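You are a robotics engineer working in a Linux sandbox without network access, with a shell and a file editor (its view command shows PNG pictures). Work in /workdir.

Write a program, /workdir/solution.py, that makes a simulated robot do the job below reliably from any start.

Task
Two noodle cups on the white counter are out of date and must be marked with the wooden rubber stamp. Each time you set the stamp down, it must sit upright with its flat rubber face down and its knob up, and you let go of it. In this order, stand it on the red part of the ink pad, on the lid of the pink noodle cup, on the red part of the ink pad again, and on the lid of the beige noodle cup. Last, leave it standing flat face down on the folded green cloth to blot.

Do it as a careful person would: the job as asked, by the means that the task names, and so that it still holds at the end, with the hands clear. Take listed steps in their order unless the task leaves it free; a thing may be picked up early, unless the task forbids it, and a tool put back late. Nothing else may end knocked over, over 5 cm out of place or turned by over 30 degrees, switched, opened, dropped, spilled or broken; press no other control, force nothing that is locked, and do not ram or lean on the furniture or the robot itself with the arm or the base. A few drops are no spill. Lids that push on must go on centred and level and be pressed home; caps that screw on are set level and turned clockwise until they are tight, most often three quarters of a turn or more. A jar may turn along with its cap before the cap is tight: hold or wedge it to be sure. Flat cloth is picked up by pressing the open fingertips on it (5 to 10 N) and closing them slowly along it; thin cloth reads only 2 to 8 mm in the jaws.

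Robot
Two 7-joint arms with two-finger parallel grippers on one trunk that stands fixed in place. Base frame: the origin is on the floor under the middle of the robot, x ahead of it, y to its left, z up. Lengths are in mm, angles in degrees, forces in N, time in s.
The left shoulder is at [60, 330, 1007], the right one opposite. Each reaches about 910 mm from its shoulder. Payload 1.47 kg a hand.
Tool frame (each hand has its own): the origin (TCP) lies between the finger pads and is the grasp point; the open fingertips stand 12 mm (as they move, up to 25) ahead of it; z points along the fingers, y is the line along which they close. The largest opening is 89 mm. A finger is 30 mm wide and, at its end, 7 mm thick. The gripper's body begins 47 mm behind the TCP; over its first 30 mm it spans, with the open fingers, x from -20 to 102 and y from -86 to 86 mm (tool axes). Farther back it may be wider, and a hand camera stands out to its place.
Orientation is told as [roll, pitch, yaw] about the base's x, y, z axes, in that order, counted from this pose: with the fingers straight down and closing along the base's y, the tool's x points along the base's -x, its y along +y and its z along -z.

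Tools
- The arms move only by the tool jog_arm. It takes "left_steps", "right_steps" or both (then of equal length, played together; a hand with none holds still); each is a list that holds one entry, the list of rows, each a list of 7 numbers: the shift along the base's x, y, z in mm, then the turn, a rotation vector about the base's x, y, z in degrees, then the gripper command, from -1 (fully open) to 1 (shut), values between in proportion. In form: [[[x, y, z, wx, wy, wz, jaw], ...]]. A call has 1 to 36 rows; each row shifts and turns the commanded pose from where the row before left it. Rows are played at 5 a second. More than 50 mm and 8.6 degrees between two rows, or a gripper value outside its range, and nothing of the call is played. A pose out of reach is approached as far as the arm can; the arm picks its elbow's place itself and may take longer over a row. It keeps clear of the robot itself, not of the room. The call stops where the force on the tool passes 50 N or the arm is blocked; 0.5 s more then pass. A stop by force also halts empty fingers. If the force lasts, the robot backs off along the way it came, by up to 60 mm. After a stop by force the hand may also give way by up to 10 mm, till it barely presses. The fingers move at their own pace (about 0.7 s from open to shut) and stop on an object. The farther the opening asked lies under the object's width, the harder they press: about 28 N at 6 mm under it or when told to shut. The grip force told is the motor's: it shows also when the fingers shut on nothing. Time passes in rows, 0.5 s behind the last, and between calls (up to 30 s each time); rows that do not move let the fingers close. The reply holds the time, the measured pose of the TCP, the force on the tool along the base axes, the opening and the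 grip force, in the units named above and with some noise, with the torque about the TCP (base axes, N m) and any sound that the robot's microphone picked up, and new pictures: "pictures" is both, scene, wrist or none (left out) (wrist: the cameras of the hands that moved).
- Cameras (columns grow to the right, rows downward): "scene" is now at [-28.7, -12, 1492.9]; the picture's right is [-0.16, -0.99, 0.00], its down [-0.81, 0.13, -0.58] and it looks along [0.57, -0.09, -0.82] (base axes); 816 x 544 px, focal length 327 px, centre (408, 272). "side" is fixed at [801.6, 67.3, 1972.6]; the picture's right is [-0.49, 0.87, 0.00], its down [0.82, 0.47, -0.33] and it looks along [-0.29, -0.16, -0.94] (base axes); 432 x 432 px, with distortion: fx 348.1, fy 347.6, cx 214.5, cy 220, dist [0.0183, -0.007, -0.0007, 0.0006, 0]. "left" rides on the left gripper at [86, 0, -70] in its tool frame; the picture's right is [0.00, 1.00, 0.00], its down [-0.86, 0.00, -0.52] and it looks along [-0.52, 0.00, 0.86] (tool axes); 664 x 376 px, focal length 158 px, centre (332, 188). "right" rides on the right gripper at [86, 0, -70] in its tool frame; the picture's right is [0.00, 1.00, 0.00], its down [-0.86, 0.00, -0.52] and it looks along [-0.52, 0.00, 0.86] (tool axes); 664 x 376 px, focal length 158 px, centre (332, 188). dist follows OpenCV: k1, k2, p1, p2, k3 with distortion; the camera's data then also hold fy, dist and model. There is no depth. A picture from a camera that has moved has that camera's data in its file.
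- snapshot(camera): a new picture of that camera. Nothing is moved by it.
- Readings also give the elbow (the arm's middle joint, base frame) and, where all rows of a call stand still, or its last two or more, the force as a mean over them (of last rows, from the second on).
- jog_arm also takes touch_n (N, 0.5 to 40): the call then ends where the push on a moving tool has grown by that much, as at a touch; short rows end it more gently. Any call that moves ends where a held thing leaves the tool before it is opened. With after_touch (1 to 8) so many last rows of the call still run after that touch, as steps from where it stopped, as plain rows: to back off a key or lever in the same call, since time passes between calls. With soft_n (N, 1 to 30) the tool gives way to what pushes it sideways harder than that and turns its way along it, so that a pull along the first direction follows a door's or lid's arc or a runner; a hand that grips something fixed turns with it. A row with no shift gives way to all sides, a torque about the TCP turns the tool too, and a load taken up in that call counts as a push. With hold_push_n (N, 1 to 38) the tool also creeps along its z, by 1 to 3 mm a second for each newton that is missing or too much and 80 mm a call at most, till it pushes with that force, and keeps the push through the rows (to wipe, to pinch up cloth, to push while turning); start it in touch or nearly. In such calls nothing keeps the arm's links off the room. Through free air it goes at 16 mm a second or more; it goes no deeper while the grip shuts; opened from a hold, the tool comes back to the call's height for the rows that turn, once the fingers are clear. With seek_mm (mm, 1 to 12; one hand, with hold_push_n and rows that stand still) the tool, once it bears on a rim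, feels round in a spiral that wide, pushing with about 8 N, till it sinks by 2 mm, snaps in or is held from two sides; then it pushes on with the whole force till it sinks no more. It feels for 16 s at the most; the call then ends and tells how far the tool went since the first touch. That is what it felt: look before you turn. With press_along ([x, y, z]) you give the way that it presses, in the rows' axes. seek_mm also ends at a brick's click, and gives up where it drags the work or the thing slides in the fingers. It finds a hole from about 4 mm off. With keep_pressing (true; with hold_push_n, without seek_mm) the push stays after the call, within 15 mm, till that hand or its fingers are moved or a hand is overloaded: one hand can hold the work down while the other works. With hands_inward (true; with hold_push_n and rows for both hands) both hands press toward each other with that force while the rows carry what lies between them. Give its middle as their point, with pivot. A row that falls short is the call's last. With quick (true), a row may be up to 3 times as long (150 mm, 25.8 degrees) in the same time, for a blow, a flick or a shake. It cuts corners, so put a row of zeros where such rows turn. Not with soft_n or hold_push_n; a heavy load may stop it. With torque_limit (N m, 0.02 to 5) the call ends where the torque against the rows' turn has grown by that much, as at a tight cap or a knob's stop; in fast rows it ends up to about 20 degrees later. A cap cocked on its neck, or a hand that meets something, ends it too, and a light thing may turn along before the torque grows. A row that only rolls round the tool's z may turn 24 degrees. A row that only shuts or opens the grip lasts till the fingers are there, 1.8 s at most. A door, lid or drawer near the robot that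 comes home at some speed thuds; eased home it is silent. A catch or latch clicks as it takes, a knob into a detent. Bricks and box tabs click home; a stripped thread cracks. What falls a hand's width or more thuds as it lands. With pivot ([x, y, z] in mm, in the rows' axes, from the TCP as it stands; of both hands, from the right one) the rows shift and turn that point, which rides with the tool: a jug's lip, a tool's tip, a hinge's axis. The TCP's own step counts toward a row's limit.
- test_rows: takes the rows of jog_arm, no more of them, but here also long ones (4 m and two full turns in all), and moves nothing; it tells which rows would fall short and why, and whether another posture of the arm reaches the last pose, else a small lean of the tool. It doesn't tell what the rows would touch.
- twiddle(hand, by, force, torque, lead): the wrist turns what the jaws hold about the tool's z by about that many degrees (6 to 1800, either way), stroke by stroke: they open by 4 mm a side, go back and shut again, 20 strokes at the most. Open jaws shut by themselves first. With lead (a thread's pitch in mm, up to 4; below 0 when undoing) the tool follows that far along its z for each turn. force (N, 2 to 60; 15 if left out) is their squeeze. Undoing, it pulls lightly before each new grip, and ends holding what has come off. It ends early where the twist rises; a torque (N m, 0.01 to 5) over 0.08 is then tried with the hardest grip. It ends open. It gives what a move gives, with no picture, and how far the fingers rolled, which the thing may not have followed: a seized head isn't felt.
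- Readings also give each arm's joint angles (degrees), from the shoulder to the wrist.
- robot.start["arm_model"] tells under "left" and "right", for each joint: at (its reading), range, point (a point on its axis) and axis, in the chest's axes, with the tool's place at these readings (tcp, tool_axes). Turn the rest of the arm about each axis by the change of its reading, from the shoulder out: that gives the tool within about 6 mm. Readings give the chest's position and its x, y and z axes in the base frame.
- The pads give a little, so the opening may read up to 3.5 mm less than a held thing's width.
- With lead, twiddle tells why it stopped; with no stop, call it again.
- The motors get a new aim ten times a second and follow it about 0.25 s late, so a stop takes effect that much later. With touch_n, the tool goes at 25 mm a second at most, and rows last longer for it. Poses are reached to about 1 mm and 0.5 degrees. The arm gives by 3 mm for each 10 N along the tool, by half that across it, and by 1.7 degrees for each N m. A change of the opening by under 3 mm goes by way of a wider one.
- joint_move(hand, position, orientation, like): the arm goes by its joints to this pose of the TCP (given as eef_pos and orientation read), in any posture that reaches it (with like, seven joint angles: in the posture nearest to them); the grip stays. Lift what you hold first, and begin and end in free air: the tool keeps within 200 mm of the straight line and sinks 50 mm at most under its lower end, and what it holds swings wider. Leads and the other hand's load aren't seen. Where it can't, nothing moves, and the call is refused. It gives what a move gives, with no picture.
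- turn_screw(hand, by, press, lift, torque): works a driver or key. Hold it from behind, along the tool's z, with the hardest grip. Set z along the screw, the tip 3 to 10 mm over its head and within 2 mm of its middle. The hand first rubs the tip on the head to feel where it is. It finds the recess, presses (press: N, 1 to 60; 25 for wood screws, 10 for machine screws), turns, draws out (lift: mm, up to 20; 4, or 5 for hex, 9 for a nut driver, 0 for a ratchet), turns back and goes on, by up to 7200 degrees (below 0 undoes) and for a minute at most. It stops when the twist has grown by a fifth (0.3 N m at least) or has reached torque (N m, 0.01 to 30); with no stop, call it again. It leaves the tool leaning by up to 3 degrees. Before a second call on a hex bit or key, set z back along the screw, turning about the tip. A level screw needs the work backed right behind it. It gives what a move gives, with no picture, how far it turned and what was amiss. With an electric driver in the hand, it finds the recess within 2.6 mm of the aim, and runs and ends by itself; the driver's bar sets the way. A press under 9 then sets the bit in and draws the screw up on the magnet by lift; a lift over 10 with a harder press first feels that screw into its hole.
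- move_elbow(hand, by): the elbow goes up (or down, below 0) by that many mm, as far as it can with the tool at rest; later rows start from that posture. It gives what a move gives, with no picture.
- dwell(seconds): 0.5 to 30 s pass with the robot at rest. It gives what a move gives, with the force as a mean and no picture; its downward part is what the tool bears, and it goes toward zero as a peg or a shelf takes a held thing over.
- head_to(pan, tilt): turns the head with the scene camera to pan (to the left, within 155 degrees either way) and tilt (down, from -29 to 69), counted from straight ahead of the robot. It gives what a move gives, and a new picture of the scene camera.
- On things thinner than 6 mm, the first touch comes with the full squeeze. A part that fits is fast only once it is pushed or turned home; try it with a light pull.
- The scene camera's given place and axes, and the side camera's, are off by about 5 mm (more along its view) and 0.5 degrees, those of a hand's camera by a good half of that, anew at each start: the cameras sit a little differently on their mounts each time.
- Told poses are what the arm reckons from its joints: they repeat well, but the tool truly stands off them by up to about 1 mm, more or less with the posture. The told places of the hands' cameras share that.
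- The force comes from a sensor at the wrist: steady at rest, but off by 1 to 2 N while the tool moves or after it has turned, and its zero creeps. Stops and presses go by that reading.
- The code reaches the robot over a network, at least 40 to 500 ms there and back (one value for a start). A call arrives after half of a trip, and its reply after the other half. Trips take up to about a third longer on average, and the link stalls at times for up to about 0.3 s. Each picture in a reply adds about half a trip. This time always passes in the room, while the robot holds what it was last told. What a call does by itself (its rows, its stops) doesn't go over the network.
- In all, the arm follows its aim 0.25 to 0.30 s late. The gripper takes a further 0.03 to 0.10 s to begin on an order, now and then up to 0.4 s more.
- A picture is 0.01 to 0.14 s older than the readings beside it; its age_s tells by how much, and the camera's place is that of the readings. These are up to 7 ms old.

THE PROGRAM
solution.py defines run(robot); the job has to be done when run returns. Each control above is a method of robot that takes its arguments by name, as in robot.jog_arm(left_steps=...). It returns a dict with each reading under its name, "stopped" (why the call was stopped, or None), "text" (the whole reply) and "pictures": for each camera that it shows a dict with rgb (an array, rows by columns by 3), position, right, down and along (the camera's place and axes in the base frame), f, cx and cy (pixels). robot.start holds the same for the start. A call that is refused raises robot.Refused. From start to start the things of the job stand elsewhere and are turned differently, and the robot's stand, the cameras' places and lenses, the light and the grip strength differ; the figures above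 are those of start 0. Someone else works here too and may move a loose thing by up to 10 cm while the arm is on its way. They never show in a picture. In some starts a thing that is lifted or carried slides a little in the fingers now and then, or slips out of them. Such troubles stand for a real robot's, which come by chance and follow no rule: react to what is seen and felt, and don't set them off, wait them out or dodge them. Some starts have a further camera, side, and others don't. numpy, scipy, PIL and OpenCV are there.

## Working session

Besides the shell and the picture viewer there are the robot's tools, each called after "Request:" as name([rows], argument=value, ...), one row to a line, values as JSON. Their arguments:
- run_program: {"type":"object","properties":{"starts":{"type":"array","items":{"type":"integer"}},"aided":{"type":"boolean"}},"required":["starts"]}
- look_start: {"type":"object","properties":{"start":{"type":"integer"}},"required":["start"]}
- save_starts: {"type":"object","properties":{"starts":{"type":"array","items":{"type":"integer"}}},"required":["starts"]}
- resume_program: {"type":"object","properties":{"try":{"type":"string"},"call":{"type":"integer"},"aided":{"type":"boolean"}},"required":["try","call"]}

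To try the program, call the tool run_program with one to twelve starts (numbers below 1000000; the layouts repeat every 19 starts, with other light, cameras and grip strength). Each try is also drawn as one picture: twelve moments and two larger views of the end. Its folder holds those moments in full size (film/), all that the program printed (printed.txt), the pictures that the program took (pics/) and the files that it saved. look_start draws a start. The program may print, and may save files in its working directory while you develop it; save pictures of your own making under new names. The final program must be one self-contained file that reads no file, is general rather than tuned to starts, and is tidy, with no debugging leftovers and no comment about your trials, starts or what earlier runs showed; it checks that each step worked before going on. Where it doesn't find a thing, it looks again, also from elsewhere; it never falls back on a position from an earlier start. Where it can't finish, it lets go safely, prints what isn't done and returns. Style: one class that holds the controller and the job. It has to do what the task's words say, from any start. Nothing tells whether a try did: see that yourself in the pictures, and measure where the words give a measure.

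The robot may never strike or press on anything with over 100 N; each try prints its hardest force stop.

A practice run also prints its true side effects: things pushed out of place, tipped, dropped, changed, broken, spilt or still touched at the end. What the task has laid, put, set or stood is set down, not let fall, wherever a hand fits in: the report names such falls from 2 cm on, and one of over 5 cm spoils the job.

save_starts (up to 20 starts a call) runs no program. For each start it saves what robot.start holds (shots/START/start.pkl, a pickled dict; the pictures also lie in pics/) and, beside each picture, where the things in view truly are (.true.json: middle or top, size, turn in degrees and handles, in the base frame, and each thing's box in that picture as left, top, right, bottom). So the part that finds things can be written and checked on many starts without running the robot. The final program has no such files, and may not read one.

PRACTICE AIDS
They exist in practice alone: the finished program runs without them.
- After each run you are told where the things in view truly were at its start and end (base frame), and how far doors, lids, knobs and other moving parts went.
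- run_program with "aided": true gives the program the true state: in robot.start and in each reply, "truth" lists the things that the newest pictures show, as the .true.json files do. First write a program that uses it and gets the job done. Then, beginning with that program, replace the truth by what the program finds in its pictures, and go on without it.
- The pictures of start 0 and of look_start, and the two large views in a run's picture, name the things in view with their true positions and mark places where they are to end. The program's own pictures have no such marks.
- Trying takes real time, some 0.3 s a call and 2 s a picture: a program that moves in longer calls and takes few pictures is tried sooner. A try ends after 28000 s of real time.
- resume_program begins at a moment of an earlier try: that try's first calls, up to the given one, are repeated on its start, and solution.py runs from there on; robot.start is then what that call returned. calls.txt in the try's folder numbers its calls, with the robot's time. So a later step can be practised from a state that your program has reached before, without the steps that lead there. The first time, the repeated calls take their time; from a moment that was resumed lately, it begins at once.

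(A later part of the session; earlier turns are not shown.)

```bash
cd /workdir && cat src/a_geometry.py src/b_vision.py
```

```text
"""Mark two noodle cups with a rubber stamp, inking it before each, then blot it on the cloth.

Things are found by fitting their outlines to colour maps of the pictures. For each step a
grip is chosen that the arm can use both where the stamp is and where it has to go; where no
arm reaches both, the stamp is passed from hand to hand in the air. It is carried low and well
within the counter; if it falls, it is looked for, drawn into the open if need be, and taken up
again. Poses are 4 x 4 matrices in the base frame, in mm; angles are in degrees.
"""
from itertools import islice, permutations, product

import cv2
import numpy as np
from numpy.linalg import inv, norm
from scipy.ndimage import maximum_filter1d
from scipy.optimize import minimize
from scipy.spatial.transform import Rotation

STEPS = ('ink pad', 'pink cup', 'ink pad', 'beige cup', 'cloth')
CUPS = ('pink cup', 'beige cup')
ROUNDS_PER_STEP, PASSES_PER_GRIP = 14, 3

COUNTER, LID = 800., 912.
TOP = {'ink pad': 814., 'pink cup': LID, 'beige cup': LID, 'cloth': 820.}
# Seen from above, each thing is a box with rounded corners: half length, half width, radius.
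FOOTPRINT = {'ink pad': (45, 26, 10), 'pink cup': (0, 0, 72), 'beige cup': (0, 0, 72),
             'cloth': (65, 65, 15)}
WORK_AREA = np.array([[400., -760.], [1000., 560.]])

SIDE = {'left': 1, 'right': -1}
OTHER = {'left': 'right', 'right': 'left'}
SHOULDER = {hand: np.array([60., 330. * side, 1007.]) for hand, side in SIDE.items()}
REST_POSTURE = [0, -30, 0, 120, 0, 70, 0]
WRIST_BEHIND_TCP, WRIST_OFFSET, ARM_LENGTH = 247., 76., 642.
FULL_OPENING = 89.
HAND_CAMERA = np.array([86., 0., -70.])
UNTURNED_TOOL = np.diag([-1., 1., -1.])
UP = np.array([0., 0., 1.])

# The stamp's frame: origin in the middle of the rubber face, x along the block, z to the knob.
MIDDLE = np.array([0., 0., 33.])
BLOCK = (-31, 31, -16, 16, 0, 18)
# It is held by its knob, or by the ends or the sides of its block: a point midway between the
# jaws, the width and the jaws' opening.
HOLD = {'knob': np.array([0., 0., 61.]), 'ends': np.array([0., 0., 11.]),
        'sides': np.array([0., 0., 9.])}
WIDTH = {'knob': 31., 'ends': 62., 'sides': 32.}
OPENING = {'knob': 66., 'ends': FULL_OPENING, 'sides': 52.}
NEXT_PART = {'knob': 'ends', 'ends': 'knob', 'sides': 'knob'}  # for the hand that takes over


# ---------------------------------------------------------------- geometry

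def pose(position=(0, 0, 0), rotation=np.eye(3)):
    result = np.eye(4)
    result[:3, :3], result[:3, 3] = rotation, position
    return result


def turn(x=0., y=0., z=0.):
    return Rotation.from_rotvec([x, y, z], degrees=True).as_matrix()


def aim(heading, tilt):
    """Tool axes with the fingers tilted from straight down toward heading, camera on top."""
    return turn(z=heading) @ turn(y=-tilt) @ np.diag([1., -1., -1.])


def shifted(poses, by):
    result = np.array(poses)
    result[..., :3, 3] += by
    return result


def raised(poses, by):
    return shifted(poses, np.multiply.outer(by, UP))


def apply(poses, points):
    """Points (P x 3) as carried by one pose, or by each of many."""
    return points @ np.swapaxes(poses[..., :3, :3], -1, -2) + poses[..., None, :3, 3]


def step_between(a, b):
    """Shift and rotation vector that lead from pose a to pose b."""
    spin = Rotation.from_matrix(b[:3, :3] @ a[:3, :3].T).as_rotvec(degrees=True)
    return np.r_[b[:3, 3] - a[:3, 3], spin]


def between(a, b, count=9):
    step = step_between(a, b)
    return [pose(a[:3, 3] + part * step[:3], turn(*part * step[3:]) @ a[:3, :3])
            for part in np.linspace(0, 1, count)]


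def distance(a, b):
    return norm(a[..., :3, 3] - b[..., :3, 3], axis=-1)


def twist(a, b):
    """The angle of the turn that leads from one orientation to the other."""
    trace = (a[..., :3, :3] * b[..., :3, :3]).sum((-1, -2))
    return np.degrees(np.arccos(np.clip((trace - 1) / 2, -1, 1)))


def unit(vectors):
    return vectors / (norm(vectors, axis=-1, keepdims=True) + 1e-9)


def angle(a, b):
    return np.degrees(np.arccos(np.clip((unit(a) * unit(b)).sum(-1), -1, 1)))


def bearing(vectors):
    return np.degrees(np.arctan2(vectors[..., 1], vectors[..., 0]))


def box_points(box, spacing=np.inf):
    """A grid on the surface of a box given as (x0, x1, y0, y1, z0, z1)."""
    low, high = np.sort(np.reshape(box, (3, 2)).astype(float)).T
    axes = [np.linspace(a, b, 2 + int((b - a) / spacing)) for a, b in zip(low, high)]
    grid = np.stack(np.meshgrid(*axes), -1).reshape(-1, 3)
    return grid[((grid == low) | (grid == high)).any(1)]


def box_distance(points, box):
    low, high = np.sort(np.reshape(box, (3, 2))).T
    return norm(points - np.clip(points, low, high), axis=-1)


def lathe(*profile, sides=20):
    """Points of a round body given by (radius, height) pairs."""
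    a = np.linspace(0, 2 * np.pi, sides, endpoint=False)
    return np.vstack([np.c_[r * np.cos(a), r * np.sin(a), np.full(sides, z)] for r, z in profile])


def outside(points, place, footprint):
    """How far points lie outside a footprint, as seen from above."""
    local = np.abs((points[..., :2] - place[:2, 3]) @ place[:2, :2])
    return norm(np.maximum(local - footprint[:2], 0), axis=-1) - footprint[2]


# ---------------------------------------------------------------- the hand and the stamp

def fingertip(opening):
    """How far the fingertips stand ahead of the TCP."""
    return np.sqrt(55 ** 2 - (opening / 2 - 9) ** 2) - 30


def hand_boxes(opening):
    """Finger plates, finger backs, links, palm, body, camera and its bracket, in tool axes."""
    y, tip = opening / 2, fingertip(opening)
    finger = [(-15, 15, y, y + 8, tip - 38, tip),
              (-10, 10, y + 2, y + 14, tip - 55, tip - 30),
              (-16, 16, y - 4, y + 26, tip - 66, tip - 44),
              (-16, 16, 10, y + 42, -85, tip - 60)]
    both = [(x0, x1, s * y0, s * y1, z0, z1) for x0, x1, y0, y1, z0, z1 in finger for s in (1, -1)]
    return both + [(-23, 23, -48, 48, -78, -46), (-42, 42, -48, 48, -190, -78),
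                   (70, 104, -17, 17, -92, -55), (40, 90, -9, 9, -130, -88)]


def hand_balls(*openings):
    """The hand and the wrist at these openings as balls (x, y, z, radius) to be kept clear."""
    parts = [(lathe((WRIST_OFFSET, -WRIST_BEHIND_TCP), sides=8), 58)]
    for opening in openings:
        boxes = hand_boxes(opening)
        parts += [(box_points(box), 3) for box in boxes[:4]]
        parts += [(box_points(box, 60), 8) for box in boxes[4:]]
    return np.unique(np.vstack([np.c_[points, np.full(len(points), radius)]
                                for points, radius in parts]), axis=0)


def load_balls(part, held):
    """The hand with the stamp, held by this part and at this pose in tool axes, as balls."""
    stamp = np.c_[apply(held, STAMP_POINTS), np.full(len(STAMP_POINTS), 5)]
    return np.vstack([BALLS[part], stamp])


def grips_on(part):
    """Tool poses in the stamp's frame that hold this part, and how awkward each one is.

    Those tilted by more than 90 degrees come from the rubber's side, for a fallen stamp.
    """
    grips, costs, tip = [], [], fingertip(WIDTH[part])
    if part == 'knob':
        for heading, tilt in product(range(0, 360, 15),
                                     (10, 20, 28, 36, 44, 52, 60, 70, 80, 90, 102, 114, 126)):
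            axes = aim(heading, tilt)
            grips.append(pose(HOLD[part] - 10 * axes[:, 2], axes))
            costs.append(min(((tilt - 26) / 25) ** 2, 9))
    elif part == 'ends':
        for side, tilt in product((1, -1), (45, 58, 70, 76, 83, 90, 102, 114, 126, 140, 155, 170)):
            axes = aim(90 * side, tilt)
            position = ([0, 9 * side, 4] - axes @ [-15, 0, tip] if tilt <= 90
                        else HOLD[part] - (tip - 8) * axes[:, 2])
            grips.append(pose(position, axes))
            costs.append(4 + min(((tilt - 74) / 15) ** 2, 2))
    else:
        for side, tilt in product((1, -1), range(70, 171, 12)):
            axes = aim(90 - 90 * side, tilt)
            grips.append(pose(HOLD[part] - [20 * side, 0, 0] - (tip - 9) * axes[:, 2], axes))
            costs.append(11)
    grips = np.vstack([grips, np.array(grips) @ HALF_TURN])
    costs = np.r_[costs, np.add(costs, 2)]  # the second half has the camera below
    boxes = hand_boxes(WIDTH[part])[0 if part == 'knob' else 4:]
    block = apply(inv(grips), box_points(BLOCK, 8))
    free = np.min([box_distance(block, box).min(1) for box in boxes], axis=0) > 2
    return grips[free], costs[free]


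def upper_side(stamp):
    """Points on that side of the block which faces up most, 8 mm or more from its edges."""
    up = stamp[2, :3]
    normal = np.sign(up) * (np.abs(up) == np.abs(up).max())
    core = box_points(np.add(BLOCK, (8, -8) * 3), 16)
    heights = core @ normal
    return apply(stamp, core[heights == heights.max()] + 8 * normal)


def pointing_at(points):
    """Poses of the shut hand, leaning every way, with its lowest edge on one of the points."""
    edges = {0: (-15, 0), 90: (0, 7), -90: (0, -7)}
    return np.array([pose(point, aim(heading, tilt) @ turn(z=roll)) @ pose((-x, -y, -fingertip(0)))
                     for point in points for heading in range(0, 360, 20)
                     for tilt in (15, 30, 45, 60) for roll, (x, y) in edges.items()])


def hands_fit(grips, margin):
    """Whether, with these two grips (by part), either hand can come or go while the other holds."""
    def boxes(opening, way):
        return [(*box[:4], box[4] - way, box[5])
                for box in hand_boxes(opening) + [(-70, 70, -70, 70, -320, -190)]]

    for (moving, first), (holding, second) in permutations(grips.items()):
        if angle(first[:3, 2], second[:3, 2]) < 70:
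            return False
        points = np.vstack([box_points(box, 9 if box[5] > -20 else 22)
                            for box in boxes(WIDTH[holding], 0)])
        points = apply(inv(first) @ second, points)
        if any(box_distance(points, box).min() < margin for box in boxes(OPENING[moving], 60)):
            return False
    return True


def easy_pose(hand, positions):
    """The orientations that suit an arm best at these positions."""
    outward = unit((positions - SHOULDER[hand]) * [1, 1, 0])
    axes = outward, np.cross(UP, outward), np.broadcast_to(UP, outward.shape)
    return np.stack(axes, -1) @ aim(0, 28)


def strain(hand, tools, height=LID + 95):
    """How hard these tool poses are for an arm, there and lifted to the height; inf if too far."""
    along, easy = tools[..., :3, 2], easy_pose(hand, tools[..., :3, 3])
    stretch = 0
    for places in (tools, raised(tools, np.maximum(height - tools[..., 2, 3], 0))):
        to_shoulder = SHOULDER[hand] - places[..., :3, 3] + WRIST_BEHIND_TCP * along
        inward = unit(to_shoulder - along * (to_shoulder * along).sum(-1, keepdims=True))
        stretch = np.maximum(stretch, norm(to_shoulder - WRIST_OFFSET * inward, axis=-1))
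    cost = ((angle(along, easy[..., 2]) / 35) ** 2 + (twist(tools, easy) / 60) ** 2
            + (np.maximum(stretch - 590, 0) / 40) ** 2)
    return np.where(stretch < ARM_LENGTH, cost, np.inf)


def best_first(costs, count=10):
    """Indices of some finite costs: the lowest ones, then ever more thinly spread."""
    order = np.argsort(costs, axis=None)[:np.isfinite(costs).sum()]
    ranks = np.unique((1.6 ** np.arange(count)).astype(int) - 1)
    return order[ranks[ranks < len(order)]]


def backed(tools, way):
    return shifted(tools, -np.expand_dims(way, -1) * tools[..., :3, 2])


HALF_TURN = pose(rotation=turn(z=180))
PAD_LID = pose((0, 72, 0))  # where the open lid lies, in the pad's frame
GRIPS = {part: grips_on(part) for part in WIDTH}
BALLS = {part: hand_balls(WIDTH[part], OPENING[part]) for part in WIDTH}
SHUT_BALLS = hand_balls(0)
PARKED = {hand: pose((380, 480 * side, 1130), aim(0, 30)) for hand, side in SIDE.items()}
STAMP_POINTS = np.vstack([box_points(BLOCK), lathe((16, 61), (8, 77), sides=8)])
# Orientations of the stamp for passing it from hand to hand: upright, or leaning any way.
PASSING = np.array([turn(z=yaw) for yaw in range(0, 360, 15)]
                   + [turn(z=yaw) @ turn(x=lean) @ turn(z=spin) for lean in (35, 70, 105)
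                      for yaw in range(0, 360, 30) for spin in range(0, 360, 45)])
# Its orientations, in tool axes, after swinging round its knob between the jaws.
SWINGS = np.array([pose(rotation=turn(y=swing) @ turn(x=lean) @ turn(z=spin))
                   for swing in range(0, 360, 20) for lean in (-25, 0, 25)
                   for spin in range(0, 180, 30)])
RUBBER = box_points((-29, 29, -14, 14, 0, 0))


# ---------------------------------------------------------------- vision

# Outlines are unions of convex parts. A thing to stand the stamp on has its origin on its top.
CUP_SHAPE = [lathe((66, 0), (47, COUNTER - LID), sides=32)]
SHAPES = {
    'ink pad': [box_points((-50, 50, -31, 31, 0, 0))],
    'pink cup': CUP_SHAPE,
    'beige cup': CUP_SHAPE,
    'cloth': [box_points((-76, 76, -76, 76, -16, -3))],
    'stamp': [box_points((-29.7, 29.7, -14.3, 14.3, 1, 16.5)),
              lathe((8.5, 16), (7.7, 37), sides=10),
              lathe((7.7, 37), (14.4, 56.5), (15.1, 62.5), (12.3, 70.5), (8, 75), (.5, 77))],
}
# The corners of the stamp's paper label, clockwise as seen from outside.
LABEL = np.array([[-25, 15, 6], [25, 15, 6], [25, 15, 15], [-25, 15, 15.]])
# At rest it stands, lies on a long side, or lies on the end of its block and on its knob.
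LEANS = (turn(), turn(x=90), turn(x=-90), turn(y=110))
OPEN_FINGERS = [np.array([(x, side * y, z) for x in (-14.7, 14.7) for y, z in (
    (44.6, 10.3), (51.9, 10.3), (44.6, -28), (53.4, -28))]) for side in (1, -1)]

# Hue and saturation after white balance: first what a thing surely is, then what it may be
# (print on the cups, red light thrown back on the wood). Before a plain background the
# stamp's red rubber and its thin edges count too.
COLOURS = {
    'stamp': ((19, 36, .33, .70), (8, 38, .30, .75)),
    'whole stamp': ((-4, 38, .26, .78), (-12, 42, .19, .85)),
    'ink pad': ((-6, 10, .38, .92), (-8, 12, .22, .95)),
    'pink cup': ((-30, -2, .14, .46), (-30, 48, .085, .80)),
    'beige cup': ((27, 47, .13, .37), (5, 50, .085, .80)),
    'cloth': ((100, 140, .19, .60), (90, 150, .15, .70)),
}
GOOD_MATCH = .75


def make_view(picture):
    """A picture's camera, with its colours balanced on the bright neutral surfaces."""
    rgb = picture['rgb']
    if picture.get('dist') is not None:
        lens = np.array([[picture['f'], 0, picture['cx']],
                         [0, picture.get('fy', picture['f']), picture['cy']], [0, 0, 1]])
        rgb = cv2.undistort(rgb, lens, np.array(picture['dist'], float))
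    rgb = cv2.GaussianBlur(rgb.astype(np.float32) + 1, (0, 0), .6)
    some = rgb[::4, ::4].reshape(-1, 3)
    neutral = some[(some.max(1) < 250) & (some.min(1) > 50) & (some.max(1) < 1.3 * some.min(1))]
    if len(neutral) < 100:
        neutral = some
    white = np.median(neutral[neutral.sum(1) >= np.median(neutral.sum(1))], axis=0)
    hue, saturation, value = cv2.split(cv2.cvtColor(rgb / white, cv2.COLOR_RGB2HSV))
    return {'position': np.array(picture['position'], float),
            'axes': np.column_stack([picture['right'], picture['down'], picture['along']]),
            'f': picture['f'], 'centre': np.array([picture['cx'], picture['cy']]),
            'hue': (hue + 60) % 360 - 60, 'saturation': saturation, 'value': value,
            'plain': np.zeros(value.shape, np.uint8), 'covers': [], 'maps': {}}


def colour_map(view, name):
    """Per pixel: 1 for the thing's colour, -1 for another, 0 where it tells nothing."""
    def within(hue_low, hue_high, low, high):
        hue, saturation = view['hue'], view['saturation']
        return np.clip(np.minimum(np.minimum(hue - hue_low, hue_high - hue) / 2,
                                  np.minimum(saturation - low, high - saturation) / .035), -1, 1)

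    if name not in view['maps']:
        sure, possible = COLOURS[name]
        weight = np.maximum(within(*sure), np.minimum(within(*possible), 0))
        view['maps'][name] = weight * (view['value'] > .13)
    return view['maps'][name]


def depth(view, points):
    return (points - view['position']) @ view['axes'][:, 2]


def project(view, points):
    local = (points - view['position']) @ view['axes']
    return view['centre'] + view['f'] * local[..., :2] / np.maximum(local[..., 2:], 8)


def at_height(view, pixel, z):
    """The point at height z that shows at this pixel."""
    ray = view['axes'] @ np.r_[(pixel - view['centre']) / view['f'], 1]
    return view['position'] + ray * (z - view['position'][2]) / min(ray[2], -1e-3)


def paint(canvas, pixels, value=1):
    corners = np.round((np.clip(pixels, -2000, 3000) - .5) * 16).astype(np.int32)
    cv2.fillConvexPoly(canvas, cv2.convexHull(corners), value, shift=4)


def range_to(view, name, place):
    return norm(apply(place, np.vstack(SHAPES[name])).mean(0) - view['position'])


def grown(mask, pixels):
    return cv2.dilate(mask, np.ones((2 * pixels + 1,) * 2, np.uint8))


def silhouette(view, parts, place):
    mask = np.zeros(view['value'].shape, np.uint8)
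    for points in (apply(place, part) for part in parts):
        if depth(view, points).min() > 8:
            paint(mask, project(view, points))
    return mask


def cover(view, name, parts, place, brightest=np.inf):
    """Notes the pixels that these convex parts may hide, but for those too bright for them."""
    mask = grown(silhouette(view, parts, place), 1) & (view['value'] < brightest)
    nearness = range_to(view, name, place) if name in SHAPES else 0
    view['covers'].append((name, nearness, grown(mask, 1)))


def window_on(view, name, place):
    """An enlarged cut of the colour map round the thing; hidden pixels tell nothing against it."""
    def cut(image):
        return cv2.warpAffine(image, np.c_[scale * np.eye(2), shift], (200, 200))

    pixels = project(view, apply(place, np.vstack(SHAPES[name])))
    low, high = pixels.min(0), pixels.max(0)
    size = np.clip((high - low).max(), 8, 600)
    corner, scale = (low + high) / 2 - .85 * size, 200 / (1.7 * size)
    shift = (.5 - corner) * scale - .5
    weight = cut(colour_map(view, name))
    if name == 'stamp':  # thin streaks of its colour are print on a cup
        solid = cv2.morphologyEx(weight, cv2.MORPH_OPEN, np.ones((7, 7), np.uint8))
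        weight = np.where(cut(view['plain']), cut(colour_map(view, 'whole stamp')),
                          np.minimum(weight, np.maximum(solid, 0)))
    shown, farness = cut(np.ones_like(view['plain'])), range_to(view, name, place)
    for other, nearness, mask in view['covers']:
        if other != name and nearness < farness:
            hidden = cut(mask) > 0
            shown[hidden] = 0
            weight[hidden] = 0 if other in CUPS else np.maximum(weight[hidden], 0)
    return {'view': view, 'corner': corner, 'scale': scale, 'shown': shown, 'weight': weight}


def outline(window, name, place):
    """The mask of the thing's own colour in a window, if it stood at this place."""
    def pixels(points):
        return (project(window['view'], apply(place, points)) - window['corner']) * window['scale']

    mask = np.zeros((200, 200), np.uint8)
    paint(mask, pixels(SHAPES[name][0]))
    if name == 'stamp' and cv2.contourArea(pixels(LABEL).astype(np.float32), oriented=True) > 0:
        paint(mask, pixels(LABEL), 0)
    for part in SHAPES[name][1:]:
        paint(mask, pixels(part))
    return mask


def match(view, name, place, least_shown=.3, if_hidden=0.):
    """How well the picture agrees with the thing at this place, from 0 to 1."""
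    window = window_on(view, name, place)
    inside = outline(window, name, place)
    shown = (inside * np.maximum(window['shown'], window['weight'])).sum()
    if shown <= least_shown * inside.sum():
        return if_hidden
    around = grown(inside, 12) - inside
    right, wrong = np.maximum(window['weight'], 0), np.maximum(-window['weight'], 0)
    hits = (right * inside).sum()
    misses = (wrong * inside).sum() + (right * around).sum()
    return float(hits / max(hits + misses, (.8 if name == 'stamp' else .5) * shown))


def descend(cost, count, sizes=(1., -.5)):
    """Looks for the least cost near zero, with a fresh simplex of each given size."""
    x = np.zeros(count)
    for size in sizes:
        simplex = x + np.vstack([np.zeros(count), size * np.eye(count)])
        x = minimize(cost, x, method='Nelder-Mead', options={
            'initial_simplex': simplex, 'xatol': .03, 'fatol': 1e-3, 'maxfev': 70 * count}).x
    return x


def camera_offset(view, tool, brightness):
    """How far a hand camera sits off its told place (tool axes), by the dark open fingers."""
    pixels = project(view, apply(tool, np.vstack(OPEN_FINGERS)))
    corner = np.maximum(pixels.min(0) - [25, 18], 0).astype(int)
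    width, height = (np.ptp(pixels, axis=0) * [1, .65] + [50, 18]).astype(int)
    cut = cv2.GaussianBlur(brightness.astype(np.float32), (0, 0), .5)
    cut = cut[corner[1]:corner[1] + height, corner[0]:corner[0] + width]
    dark = np.percentile(cut, 6) + 1
    level = (dark + np.maximum(grown(cut, 4), 2.5 * dark)) / 2
    weight = np.clip((level - cut) / (.6 * (level - dark)), -1, 1).astype(np.float32)
    weight = cv2.resize(weight, None, fx=3, fy=3)

    def misfit(x):
        mask = np.zeros(weight.shape, np.uint8)
        for finger in OPEN_FINGERS:
            paint(mask, 3 * (project(view, apply(tool, finger - 3 * x)) - corner))
        return .001 * x @ x - np.vdot(weight, mask) / 25000

    return 3 * descend(misfit, 3, (1., -.5, .3))


def fit(views, name, guess, leeway, axes=np.eye(3), pivot=MIDDLE):
    """Moves the thing till its outline fits the pictures.

    leeway holds the likely errors of the guess along the given axes and about them (through
    the pivot, a point of the thing), 0 for none.
    """
    free = np.flatnonzero(leeway)
    windows = [window_on(view, name, guess) for view in views]
    area = sum(float(outline(w, name, guess).sum()) for w in windows) + 1
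    pivot = apply(guess, pivot[None])[0]

    def moved(x):
        step = np.zeros(6)
        step[free] = x * np.asarray(leeway)[free]
        spin = turn(*axes @ step[3:])
        return pose(pivot + axes @ step[:3] - spin @ pivot, spin) @ guess

    def misfit(x):
        place = moved(x)
        gain = sum(np.vdot(w['weight'], outline(w, name, place)) for w in windows)
        return .003 * x @ x - gain / area

    return moved(descend(misfit, len(free)))


def fit_stamp(views, guess, leeway, **about):
    """The stamp fitted with its label to either side, as (agreement, pose)."""
    found = []
    for half_turn in (np.eye(4), HALF_TURN):
        place = fit(views, 'stamp', guess @ half_turn, leeway, **about)
        found.append((min(match(view, 'stamp', place) for view in views), place @ half_turn))
    return max(found, key=lambda pair: pair[0])


def sliding(spread, name='stamp'):
    """The leeway of a thing that may have slid on what it rests on."""
    return spread, spread, 0, 0, 0, 0 if name in CUPS else 1.5 * spread


def blobs(view, name, height, area):
    """Middle pixels of the patches of the thing's colour that suit its place and its area."""
    mask = (cv2.GaussianBlur(colour_map(view, name), (0, 0), 1.2) > .15).astype(np.uint8)
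    mask = cv2.morphologyEx(mask, cv2.MORPH_CLOSE, np.ones((5, 5), np.uint8))
    _, _, stats, middles = cv2.connectedComponentsWithStats(mask)
    for count, pixel in zip(stats[1:, cv2.CC_STAT_AREA], middles[1:] + .5):
        point = at_height(view, pixel, height)
        share = count * (depth(view, point) / view['f']) ** 2 / area
        if .15 < share < 4 and (np.clip(point[:2], *WORK_AREA) == point[:2]).all():
            yield pixel


def locate(view, name, last=None):
    """The pose of the pad, a cup or the cloth: near its last one, else anywhere; or None."""
    if last is not None:
        place = fit([view], name, last, sliding(6, name))
        if distance(place, last) < 20 and match(view, name, place) > GOOD_MATCH:
            return place
    middle = TOP[name] - (35 if name in CUPS else 0)
    best, found = GOOD_MATCH, None
    for pixel in blobs(view, name, middle, np.prod(np.ptp(SHAPES[name][0], axis=0)[:2])):
        point = np.r_[at_height(view, pixel, middle)[:2], TOP[name]]
        if last is not None and norm(point - last[:3, 3]) > 260:
            continue
        guesses = [pose(point, turn(z=yaw)) for yaw in range(0, 1 if name in CUPS else 180, 15)]
        place = max(guesses, key=lambda guess: match(view, name, guess))
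        for spread in (15, 6):
            place = fit([view], name, place, sliding(spread, name))
        agreement = match(view, name, place, least_shown=.6)
        if agreement > best:
            best, found = agreement, turned_to_lid(view, place) if name == 'ink pad' else place
    return found


def turned_to_lid(view, pad):
    """Of the two poses that fit the red pad, the one that also fits its black lid."""
    def darkness(place):
        return (silhouette(view, SHAPES['ink pad'], place @ PAD_LID) * (view['value'] < .5)).sum()

    return max((pad, pad @ HALF_TURN), key=darkness)


def resting_pose(view, pixel, floor, lean):
    """The stamp, leaning so, turned and slid on the floor to cover the colour near a pixel."""
    def placed(pixel, yaw):
        rotation = turn(z=yaw) @ lean
        return pose(at_height(view, pixel, height) - rotation @ MIDDLE, rotation)

    height = floor - ((STAMP_POINTS - MIDDLE) @ lean.T)[:, 2].min()
    window, best = window_on(view, 'stamp', placed(pixel, 45)), (-np.inf, None)
    weight = np.pad(window['weight'], 30)[::2, ::2].astype(np.float32)
    for yaw in range(0, 360, 15):
        mask = outline(window, 'stamp', placed(pixel, yaw))[::2, ::2].astype(np.float32)
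        _, gain, _, at = cv2.minMaxLoc(cv2.matchTemplate(weight, mask, cv2.TM_CCORR))
        if gain > best[0]:
            best = gain, placed(pixel + (2 * np.array(at) - 30) / window['scale'], yaw)
    return best[1]


def search_stamp(views, things, near, radius):
    """Likely poses of the stamp at rest on the counter or on a thing, with their agreement."""
    view, found = views[0], []
    for name, floor in [(None, COUNTER)] + [(name, TOP[name]) for name in things]:
        for pixel in blobs(view, 'stamp', floor + 25, 2200):
            point = at_height(view, pixel, floor + 25)
            off = {other: outside(point, things[other], FOOTPRINT[other]) for other in things}
            buried = any(off[other] < -22 and TOP[other] > floor for other in things)
            if buried or off.get(name, 0) > 10 or norm((point - near)[:2]) > radius:
                continue
            for lean in LEANS:
                guess = resting_pose(view, pixel, floor, lean)
                if match(view, 'stamp', guess) > .3:
                    found.append(fit_stamp(views, guess, sliding(6)))
    return sorted(found, key=lambda pair: -pair[0])


def stamp_near(views, things, point):
    """The stamp's best pose near a point, as (agreement, pose); it may lean on something."""
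    found = search_stamp(views, things, point, 150)
    leaning = [fit_stamp(views, guess, (5, 5, 8, 14, 14, 10)) for _, guess in found[:3]]
    found += [(agreement - .06, place) for agreement, place in leaning]
    return max(found, key=lambda pair: pair[0], default=(0, None))
```

```bash
cd /workdir && sed -n 1,400p src/c_job.py
```

```text
# ---------------------------------------------------------------- the job

class Stamper:
    """Drives the robot through the job.

    Whatever goes wrong within a step raises RuntimeError: the hands back off, look again and
    take the step up from the state they find. LookupError ends the job.
    """

    def __init__(self, robot):
        self.robot = robot
        self.readings = robot.start
        self.jaws = dict.fromkeys(SIDE, FULL_OPENING)
        self.camera_offset = dict.fromkeys(SIDE, np.zeros(3))
        self.things = {}
        self.missing = set(TOP)
        self.doubted = {}  # where things were missed in this step, and so were looked for anew
        self.stamp = None  # its pose while it rests at a known place
        self.last_seen, self.search_radius = np.r_[WORK_AREA.mean(0), COUNTER], np.inf
        self.set_on = None  # what it was last let go on
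        self.holder = self.part = self.held = None  # hand, part in its jaws, pose in tool axes
        self.passes_tried = 0  # hand-overs begun from the present grip

    # -------- steps

    def run(self):
        done = 0
        try:
            self.get_ready()
            for target in STEPS[:-1]:
                self.stand_on(target)
                done += 1
            self.finish_on(STEPS[-1])
            print('Both cups are stamped and the stamp stands on the cloth.')
        except (RuntimeError, LookupError, self.robot.Refused) as trouble:
            self.give_up()
            print(f'Stopped: {trouble}. Not done: standing the stamp on the',
                  ', then the '.join(STEPS[done:]))

    def get_ready(self):
        """Takes the arms out of the head's view and finds how the hand cameras sit."""
        for hand in SIDE:
            first = self.robot.start['pictures'][hand]['rgb'] * (self.width(hand) > 87)
            self.set_jaws(hand, FULL_OPENING)
            self.rest(hand)
            picture = self.robot.snapshot(camera=hand)['pictures'][hand]
            view, brightness = make_view(picture), np.maximum(first, picture['rgb']).max(2)
            self.camera_offset[hand] = camera_offset(view, self.tool(hand), brightness)
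        self.readings = self.robot.head_to(pan=0, tilt=45)

    def stand_on(self, target):
        """Works till the stamp has been let go on the target and is seen to stand there."""
        self.doubted = {}
        for _ in range(ROUNDS_PER_STEP):
            try:
                self.find_things()
                if not self.holder:
                    if self.stamp is None:
                        self.find_stamp()
                    if self.set_on == target and self.is_on(target, self.stamp):
                        return
                    self.pick_up(target)
                if not any(self.set_down(to) or self.pass_on(to) for to in (target, 'counter')):
                    self.lay_down()
                    raise RuntimeError('the stamp could not be stood up with that grip')
            except (RuntimeError, self.robot.Refused) as trouble:
                print(f'On the way to the {target}: {trouble}.')
                self.back_off()
        raise RuntimeError(f'the stamp could not be stood on the {target}')

    def finish_on(self, target):
        """The last step, looked at once more with both hands clear."""
        for _ in range(3):
            self.stand_on(target)
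            for hand in SIDE:
                self.park(hand)
            agreement, _ = fit_stamp([self.look('scene')], self.stamp, sliding(10))
            if agreement > .6 and self.is_on(target, self.stamp):
                return
            self.stamp = None
        self.stand_on(target)
        for hand in SIDE:
            self.park(hand)

    def pick_up(self, target):
        plan = self.choose_grip(target)
        if plan is None:
            self.draw_out()
            raise RuntimeError('no hand could take the stamp where it was')
        hand, part, grip = plan
        self.travel(hand, self.over_stamp(self.stamp @ grip, part))
        self.set_jaws(hand, OPENING[part])
        self.watch_stamp(hand)
        goal = self.stamp @ grip
        entry = self.entry(goal, BALLS[part])
        if min(self.clearance(goal, BALLS[part], margin=0, tapered=True),
               self.clearance(entry, BALLS[part], margin=0)) < -4:
            raise RuntimeError('there is no room for the hand at the stamp')
        self.move(hand, [self.over_stamp(goal, part)])
        self.feel_toward(hand, entry, goal, pace=5, force=5)
        short = self.tool(hand)[2, 3] - goal[2, 3]
        if distance(self.tool(hand), goal) > 8:
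            raise RuntimeError('the hand met something on its way to the stamp')
        self.watch_stamp(hand)
        self.move(hand, [raised(self.stamp @ grip, short + 1 if short > 2 else 0)], pace=5)
        self.take_hold(hand, part, self.stamp)
        lifted = raised(self.tool(hand), 20)
        self.move(hand, [lifted, shifted(lifted, self.way_from_rims())], pace=10)
        self.look('scene')

    def draw_out(self):
        """Draws a fallen stamp into the open, with the shut fingertips on its block."""
        if angle(self.stamp[:3, 2], UP) < 9:
            return
        hand, tool, pull = self.choose_pull()
        self.travel(hand, self.at_safe_height(hand, backed(tool, 50)))
        self.set_jaws(hand, 0)
        self.move(hand, [backed(tool, 50)])
        self.feel_toward(hand, raised(tool, 7), pace=5, force=3)
        if self.feel_toward(hand, raised(tool, -10), pace=1.5, force=2):
            self.play(hand, self.rows(hand, [shifted(self.tool(hand), pull)], pace=6),
                      hold_push_n=3, press_along=[0, 0, -1])
        self.move(hand, [backed(raised(self.tool(hand), 8), 50)], pace=10)
        self.park(hand)

    def set_down(self, target):
        """Stands the held stamp on the target and lets go; False if this grip doesn't allow it."""
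        def goal():
            return self.things.get(target, np.eye(4)) @ spot @ inv(self.held)

        hand, spot = self.holder, self.choose_spot(target)
        if spot is None:
            return False
        self.carry(raised(goal(), 20 - self.clearance(goal(), load_balls(self.part, self.held),
                                                      margin=12)))
        for height, tolerance in ((18, 30), (14, 12)):
            self.watch_things(hand, self.places_of(target), tolerance)
            if self.clearance(goal(), BALLS[self.part], margin=0) < -4:
                raise RuntimeError('there is no room for the hand')
            self.travel(hand, raised(goal(), height))
        self.touch_down(hand, goal())
        self.watch_things(hand, self.places_of(target), 30)
        place = self.tool(hand) @ self.held
        if not self.is_on(target, place):
            raise RuntimeError('the stamp does not sit well')
        part, self.set_on = self.part, target
        self.let_go(hand)
        self.stamp = pose((*place[:2, 3], TOP.get(target, COUNTER)), turn(z=bearing(place[:, 0])))
        self.move(hand, [self.over_stamp(self.tool(hand), part)], pace=15)
        self.watch_stamp(hand)
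        return True

    def carry(self, goal):
        """Carries the stamp low, so that it cannot fall far, and minds the cups on the way."""
        hand, cups = self.holder, self.places_of(*CUPS)
        if distance(self.tool(hand), goal) > 400:
            self.straighten_wrist(hand)
        way = self.route(hand, goal)
        low = self.low_route(way)
        if self.can_follow(hand, low[::3] + [goal]):
            way = low
        for first in range(0, len(way), 7):
            self.watch_things(hand, cups, 30)
            self.move(hand, way[first:first + 7], pace=25)

    def touch_down(self, hand, goal):
        """Lowers the stamp till it bears; a touch that comes early has to be felt twice."""
        before = np.inf
        for _ in range(3):
            if not self.feel_toward(hand, raised(goal, -18), pace=1.5, force=3):
                raise RuntimeError('the stamp met nothing to stand on')
            short = self.tool(hand)[2, 3] - goal[2, 3]
            if short < 5 or before - short < 2:
                return
            before = short
        raise RuntimeError('the stamp did not come to bear')

    def lay_down(self):
        """Lowers the stamp, however it is held, onto the open counter and lets go of it."""
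        hand, (points, costs) = self.holder, self.open_places()
        tools = np.array([pose(at, aim(bearing(at - SHOULDER[hand]), 15)) for at in points])
        lift = 15 - self.clearance(tools, load_balls(self.part, self.held), margin=12)
        tools = raised(tools, lift)
        for index in best_first(costs + lift + strain(hand, tools)):
            if self.can_follow(hand, self.route(hand, tools[index])):
                self.travel(hand, tools[index])
                break
        self.feel_toward(hand, raised(self.tool(hand), COUNTER - self.tool(hand)[2, 3]),
                         pace=2, force=3)
        self.let_go(hand)

    def pass_on(self, target):
        """Hands the stamp to the other hand in the air; False if that is of no use."""
        giver, given = self.holder, self.part
        taker, part = OTHER[giver], NEXT_PART[given]
        if self.passes_tried == PASSES_PER_GRIP:
            return False
        self.rise(giver)
        plans = self.handovers(giver, given, inv(self.held)[None], np.zeros(1), target, margin=2)
        for _, _, meeting, grip in islice(plans, 0, 24, 3):
            if self.can_follow(giver, self.route(giver, meeting @ inv(self.held))):
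                self.travel(giver, meeting @ inv(self.held))
                start = backed(meeting @ grip, 140)
                if self.can_follow(taker, self.route(taker, start) + [meeting @ grip]):
                    break
        else:
            return False
        self.passes_tried += 1
        self.travel(taker, start)
        self.set_jaws(taker, OPENING[part])
        try:
            self.move(taker, [backed(meeting @ grip, 65)], pace=25)
            both = [self.look(giver), self.look(taker)]
            for views in (both, both[1:]):  # the first hand may see little but the rubber
                agreement, place = fit_stamp(views, self.tool(giver) @ self.held, 3 * [3] + 3 * [4])
                if agreement > .65:
                    break
            else:
                raise RuntimeError('the second hand does not see the stamp well')
            self.held = inv(self.tool(giver)) @ place
            if not hands_fit({given: inv(self.held), part: grip}, margin=1):
                raise RuntimeError('the stamp has shifted in the fingers')
            self.move(taker, [backed(place @ grip, 55)], pace=10)
            self.feel_toward(taker, place @ grip, pace=5, force=4)
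            if distance(self.tool(taker), place @ grip) > 5:
                raise RuntimeError('the second hand met something on its way to the stamp')
            self.take_hold(taker, part, place)
        finally:
            leaver, left = (giver, given) if self.holder == taker else (taker, part)
            self.set_jaws(leaver, OPENING[left])
            self.move(leaver, [backed(self.tool(leaver), 110)], pace=20)
            self.park(leaver)
        return True

    def back_off(self):
        """Lifts the hands clear; what isn't held will be looked for anew."""
        if self.stamp is not None:
            self.last_seen, self.stamp = self.stamp[:3, 3], None
        for hand in SIDE:
            try:
                self.rise(hand)
            except (RuntimeError, self.robot.Refused) as trouble:
                print(f'While backing off: {trouble}.')

    def give_up(self):
        """Stands the stamp on the cloth or the counter, else lays it down, and clears the hands."""
        actions = (lambda: self.holder and 'cloth' not in self.missing and self.set_down('cloth'),
                   lambda: self.holder and self.set_down('counter'),
                   lambda: self.holder and self.lay_down(),
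                   lambda: self.holder == 'left' or self.park('left'),
                   lambda: self.holder == 'right' or self.park('right'))
        for action in actions:
            try:
                action()
            except (RuntimeError, LookupError, self.robot.Refused) as trouble:
                print(f'While clearing up: {trouble}.')
            self.back_off()

    # -------- looking

    def look(self, camera):
        """Takes a picture and brings the places of the things, and of a held stamp, up to date."""
        view = make_view(self.robot.snapshot(camera=camera)['pictures'][camera])
        if camera in SIDE:
            view['position'] += self.tool(camera)[:3, :3] @ self.camera_offset[camera]
        for hand in SIDE:
            parts = [box_points(box) for box in hand_boxes(self.width(hand))]
            cover(view, hand, parts[:8], self.tool(hand), brightest=.42)
            cover(view, hand, parts[8:], self.tool(hand))
        if camera == self.holder and self.part == 'knob':
            if apply(inv(self.held), HAND_CAMERA[None])[0, 2] > 70:  # the wood shows, not the ink
                self.refit_held(view)
        stamp = self.tool(self.holder) @ self.held if self.holder else self.stamp
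        if stamp is not None:
            cover(view, 'stamp', SHAPES['stamp'], stamp)
        view['seen'] = set()
        for name in (*CUPS, 'ink pad', 'cloth'):
            last = self.things.get(name)
            place = locate(view, name, last)
            farness = np.inf if place is None else range_to(view, name, place)
            if farness < (520 if camera in SIDE else 2000):
                view['seen'].add(name)
                if last is None or farness < 400 or distance(place, last) > 25:
                    self.things[name] = place
            if name in CUPS and name in self.things:
                cover(view, name, SHAPES[name], self.things[name])
        self.missing -= view['seen']
        view['plain'] += 1
        for name in set(self.things) - {'cloth'}:
            view['plain'] &= 1 - grown(silhouette(view, SHAPES[name], self.things[name]), 5)
        return view

    def refit_held(self, view):
        """Follows the stamp when it has slid in the fingers, or has swung round its knob."""
        def fitted(guess, scale=1):
            agreement, place = fit_stamp([view], guess, scale * np.array((2, 1, 2, 5, 5, 5)),
                                         axes=tool[:3, :3], pivot=HOLD['knob'])
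            return agreement * (distance(place @ knob, believed @ knob) < 12), place

        tool, knob = self.tool(self.holder), pose(HOLD['knob'])
        believed = tool @ self.held
        first, place = fitted(believed)
        agreement, place = (first, place) if first > .8 else fitted(believed, 3)
        if max(first, agreement) < .7:
            swung = pose((believed @ knob)[:3, 3], tool[:3, :3]) @ SWINGS @ inv(knob)
            likely = sorted(swung, key=lambda guess: -match(view, 'stamp', guess))[:4]
            agreement, place = max(map(fitted, likely), key=lambda pair: pair[0])
        if agreement > .8 and (twist(place, believed) > 3.5 or distance(place, believed) > 4):
            self.held = inv(tool) @ place

    def watch_stamp(self, hand):
        agreement, place = fit_stamp([self.look(hand)], self.stamp, sliding(5))
        if agreement < GOOD_MATCH or distance(place, self.stamp) > 12:
            raise RuntimeError('the stamp is not where it was')
        self.stamp = place

    def places_of(self, *names):
        return {name: self.things[name] for name in names if name in self.things}

    def watch_things(self, hand, places, tolerance):
        """Looks whether those of these things that are near the hand are still at their places."""
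        view = self.look(hand)
        for name, last in places.items():
            if distance(last, self.tool(hand)) > 320:
                continue
            confirmed = name in self.doubted and distance(self.doubted[name], last) < 15
            if not (confirmed or name in view['seen'] or match(view, name, last, .12, 1) > .5):
                self.doubted[name] = last
                self.missing.add(name)
                raise RuntimeError(f'the {name} is not seen where it was')
            if distance(self.things[name], last) > tolerance or twist(self.things[name], last) > 15:
                raise RuntimeError(f'the {name} has been moved')

    def is_on(self, target, stamp):
        """Whether a stamp at this pose stands upright with all its face on the target."""
        if angle(stamp[:3, 2], UP) > 9:
            return False
        if target not in self.things:
            return True
        face = apply(inv(self.things[target]) @ stamp, RUBBER)
        limit = {'ink pad': (50, 31, 0), 'cloth': (76, 76, 0)}.get(target, (0, 0, 60))
        return outside(face, np.eye(4), limit).max() <= 0 and abs(face[:, 2].mean()) < 25

    def views_around(self, point):
        """Pictures from one place after another."""
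        for hand in SIDE:
            if not self.is_parked(hand):
                yield self.look(hand)
        for hand in SIDE:
            if hand != self.holder:
                self.park(hand)
        yield self.look('scene')
        if 'side' in self.robot.start['pictures']:
            yield self.look('side')
        for shift in ((0, 150), (0, -150), (70, 0), (0, 400), (0, -400), (0, 650), (0, -650)):
            spot = np.r_[point[:2] + shift, COUNTER]
            if -600 < spot[1] < 420:
                hand = self.move_to_view(spot)
                if hand:
                    yield self.look(hand)

    def move_to_view(self, point, earlier=()):
        """Points a hand camera at a point from a new side; gives the hand, None if none can."""
        hand = self.holder or ('left' if point[1] > 200 else 'right')
        self.park(OTHER[hand])
        tools = np.array([pose(point, aim(bearing(point - SHOULDER[hand]), tilt))
                          @ pose((24, aside, -way)) for tilt in (18, 30, 42, 54, 66)
                          for aside in (0, 50, -50) for way in (140, 165, 195, 240, 300, 370)])
        cameras = apply(tools, HAND_CAMERA[None])[:, 0]
        costs = strain(hand, tools) + norm(cameras - point, axis=1) / 25
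        costs[self.lack_of_height(hand, tools) > 0] = np.inf
        for view in earlier:
            costs[angle(cameras - point, view['position'] - point) < 15] = np.inf
        sights = point + (cameras - point) * (LID - point[2]) / (cameras[:, 2:] - point[2])
        for cup in set(CUPS) & set(self.things) if point[2] < LID else ():
            costs += np.maximum(30 - outside(sights, self.things[cup], FOOTPRINT[cup]), 0) / 5
        for index in best_first(costs, 7):
            if self.can_follow(hand, self.route(hand, tools[index])):
                self.travel(hand, tools[index])
                return hand
        return None

    def find_things(self):
        if self.missing:
            known = [self.things[name][:3, 3] for name in self.missing if name in self.things]
            for _ in self.views_around(known[0] if known else self.last_seen):
                if not self.missing:
                    return
            raise LookupError('not found: the ' + ', the '.join(sorted(self.missing)))

    def find_stamp(self):
        """Inspects what looks like the stamp in one picture after another, nearer things first."""
        rejected = []
        for view in self.views_around(self.last_seen):
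            found, tried = search_stamp([view], self.things, self.last_seen, self.search_radius), []
            found.sort(key=lambda pair: distance(pair[1], pose(self.last_seen)) / 1500 - pair[0])
            for agreement, place in found:
                fresh = (all(distance(place, other) > 90 for other in tried)
                         and sum(distance(place, other) < 60 for other in rejected) < 2)
                if agreement > .55 and fresh and len(tried) < 2:
```

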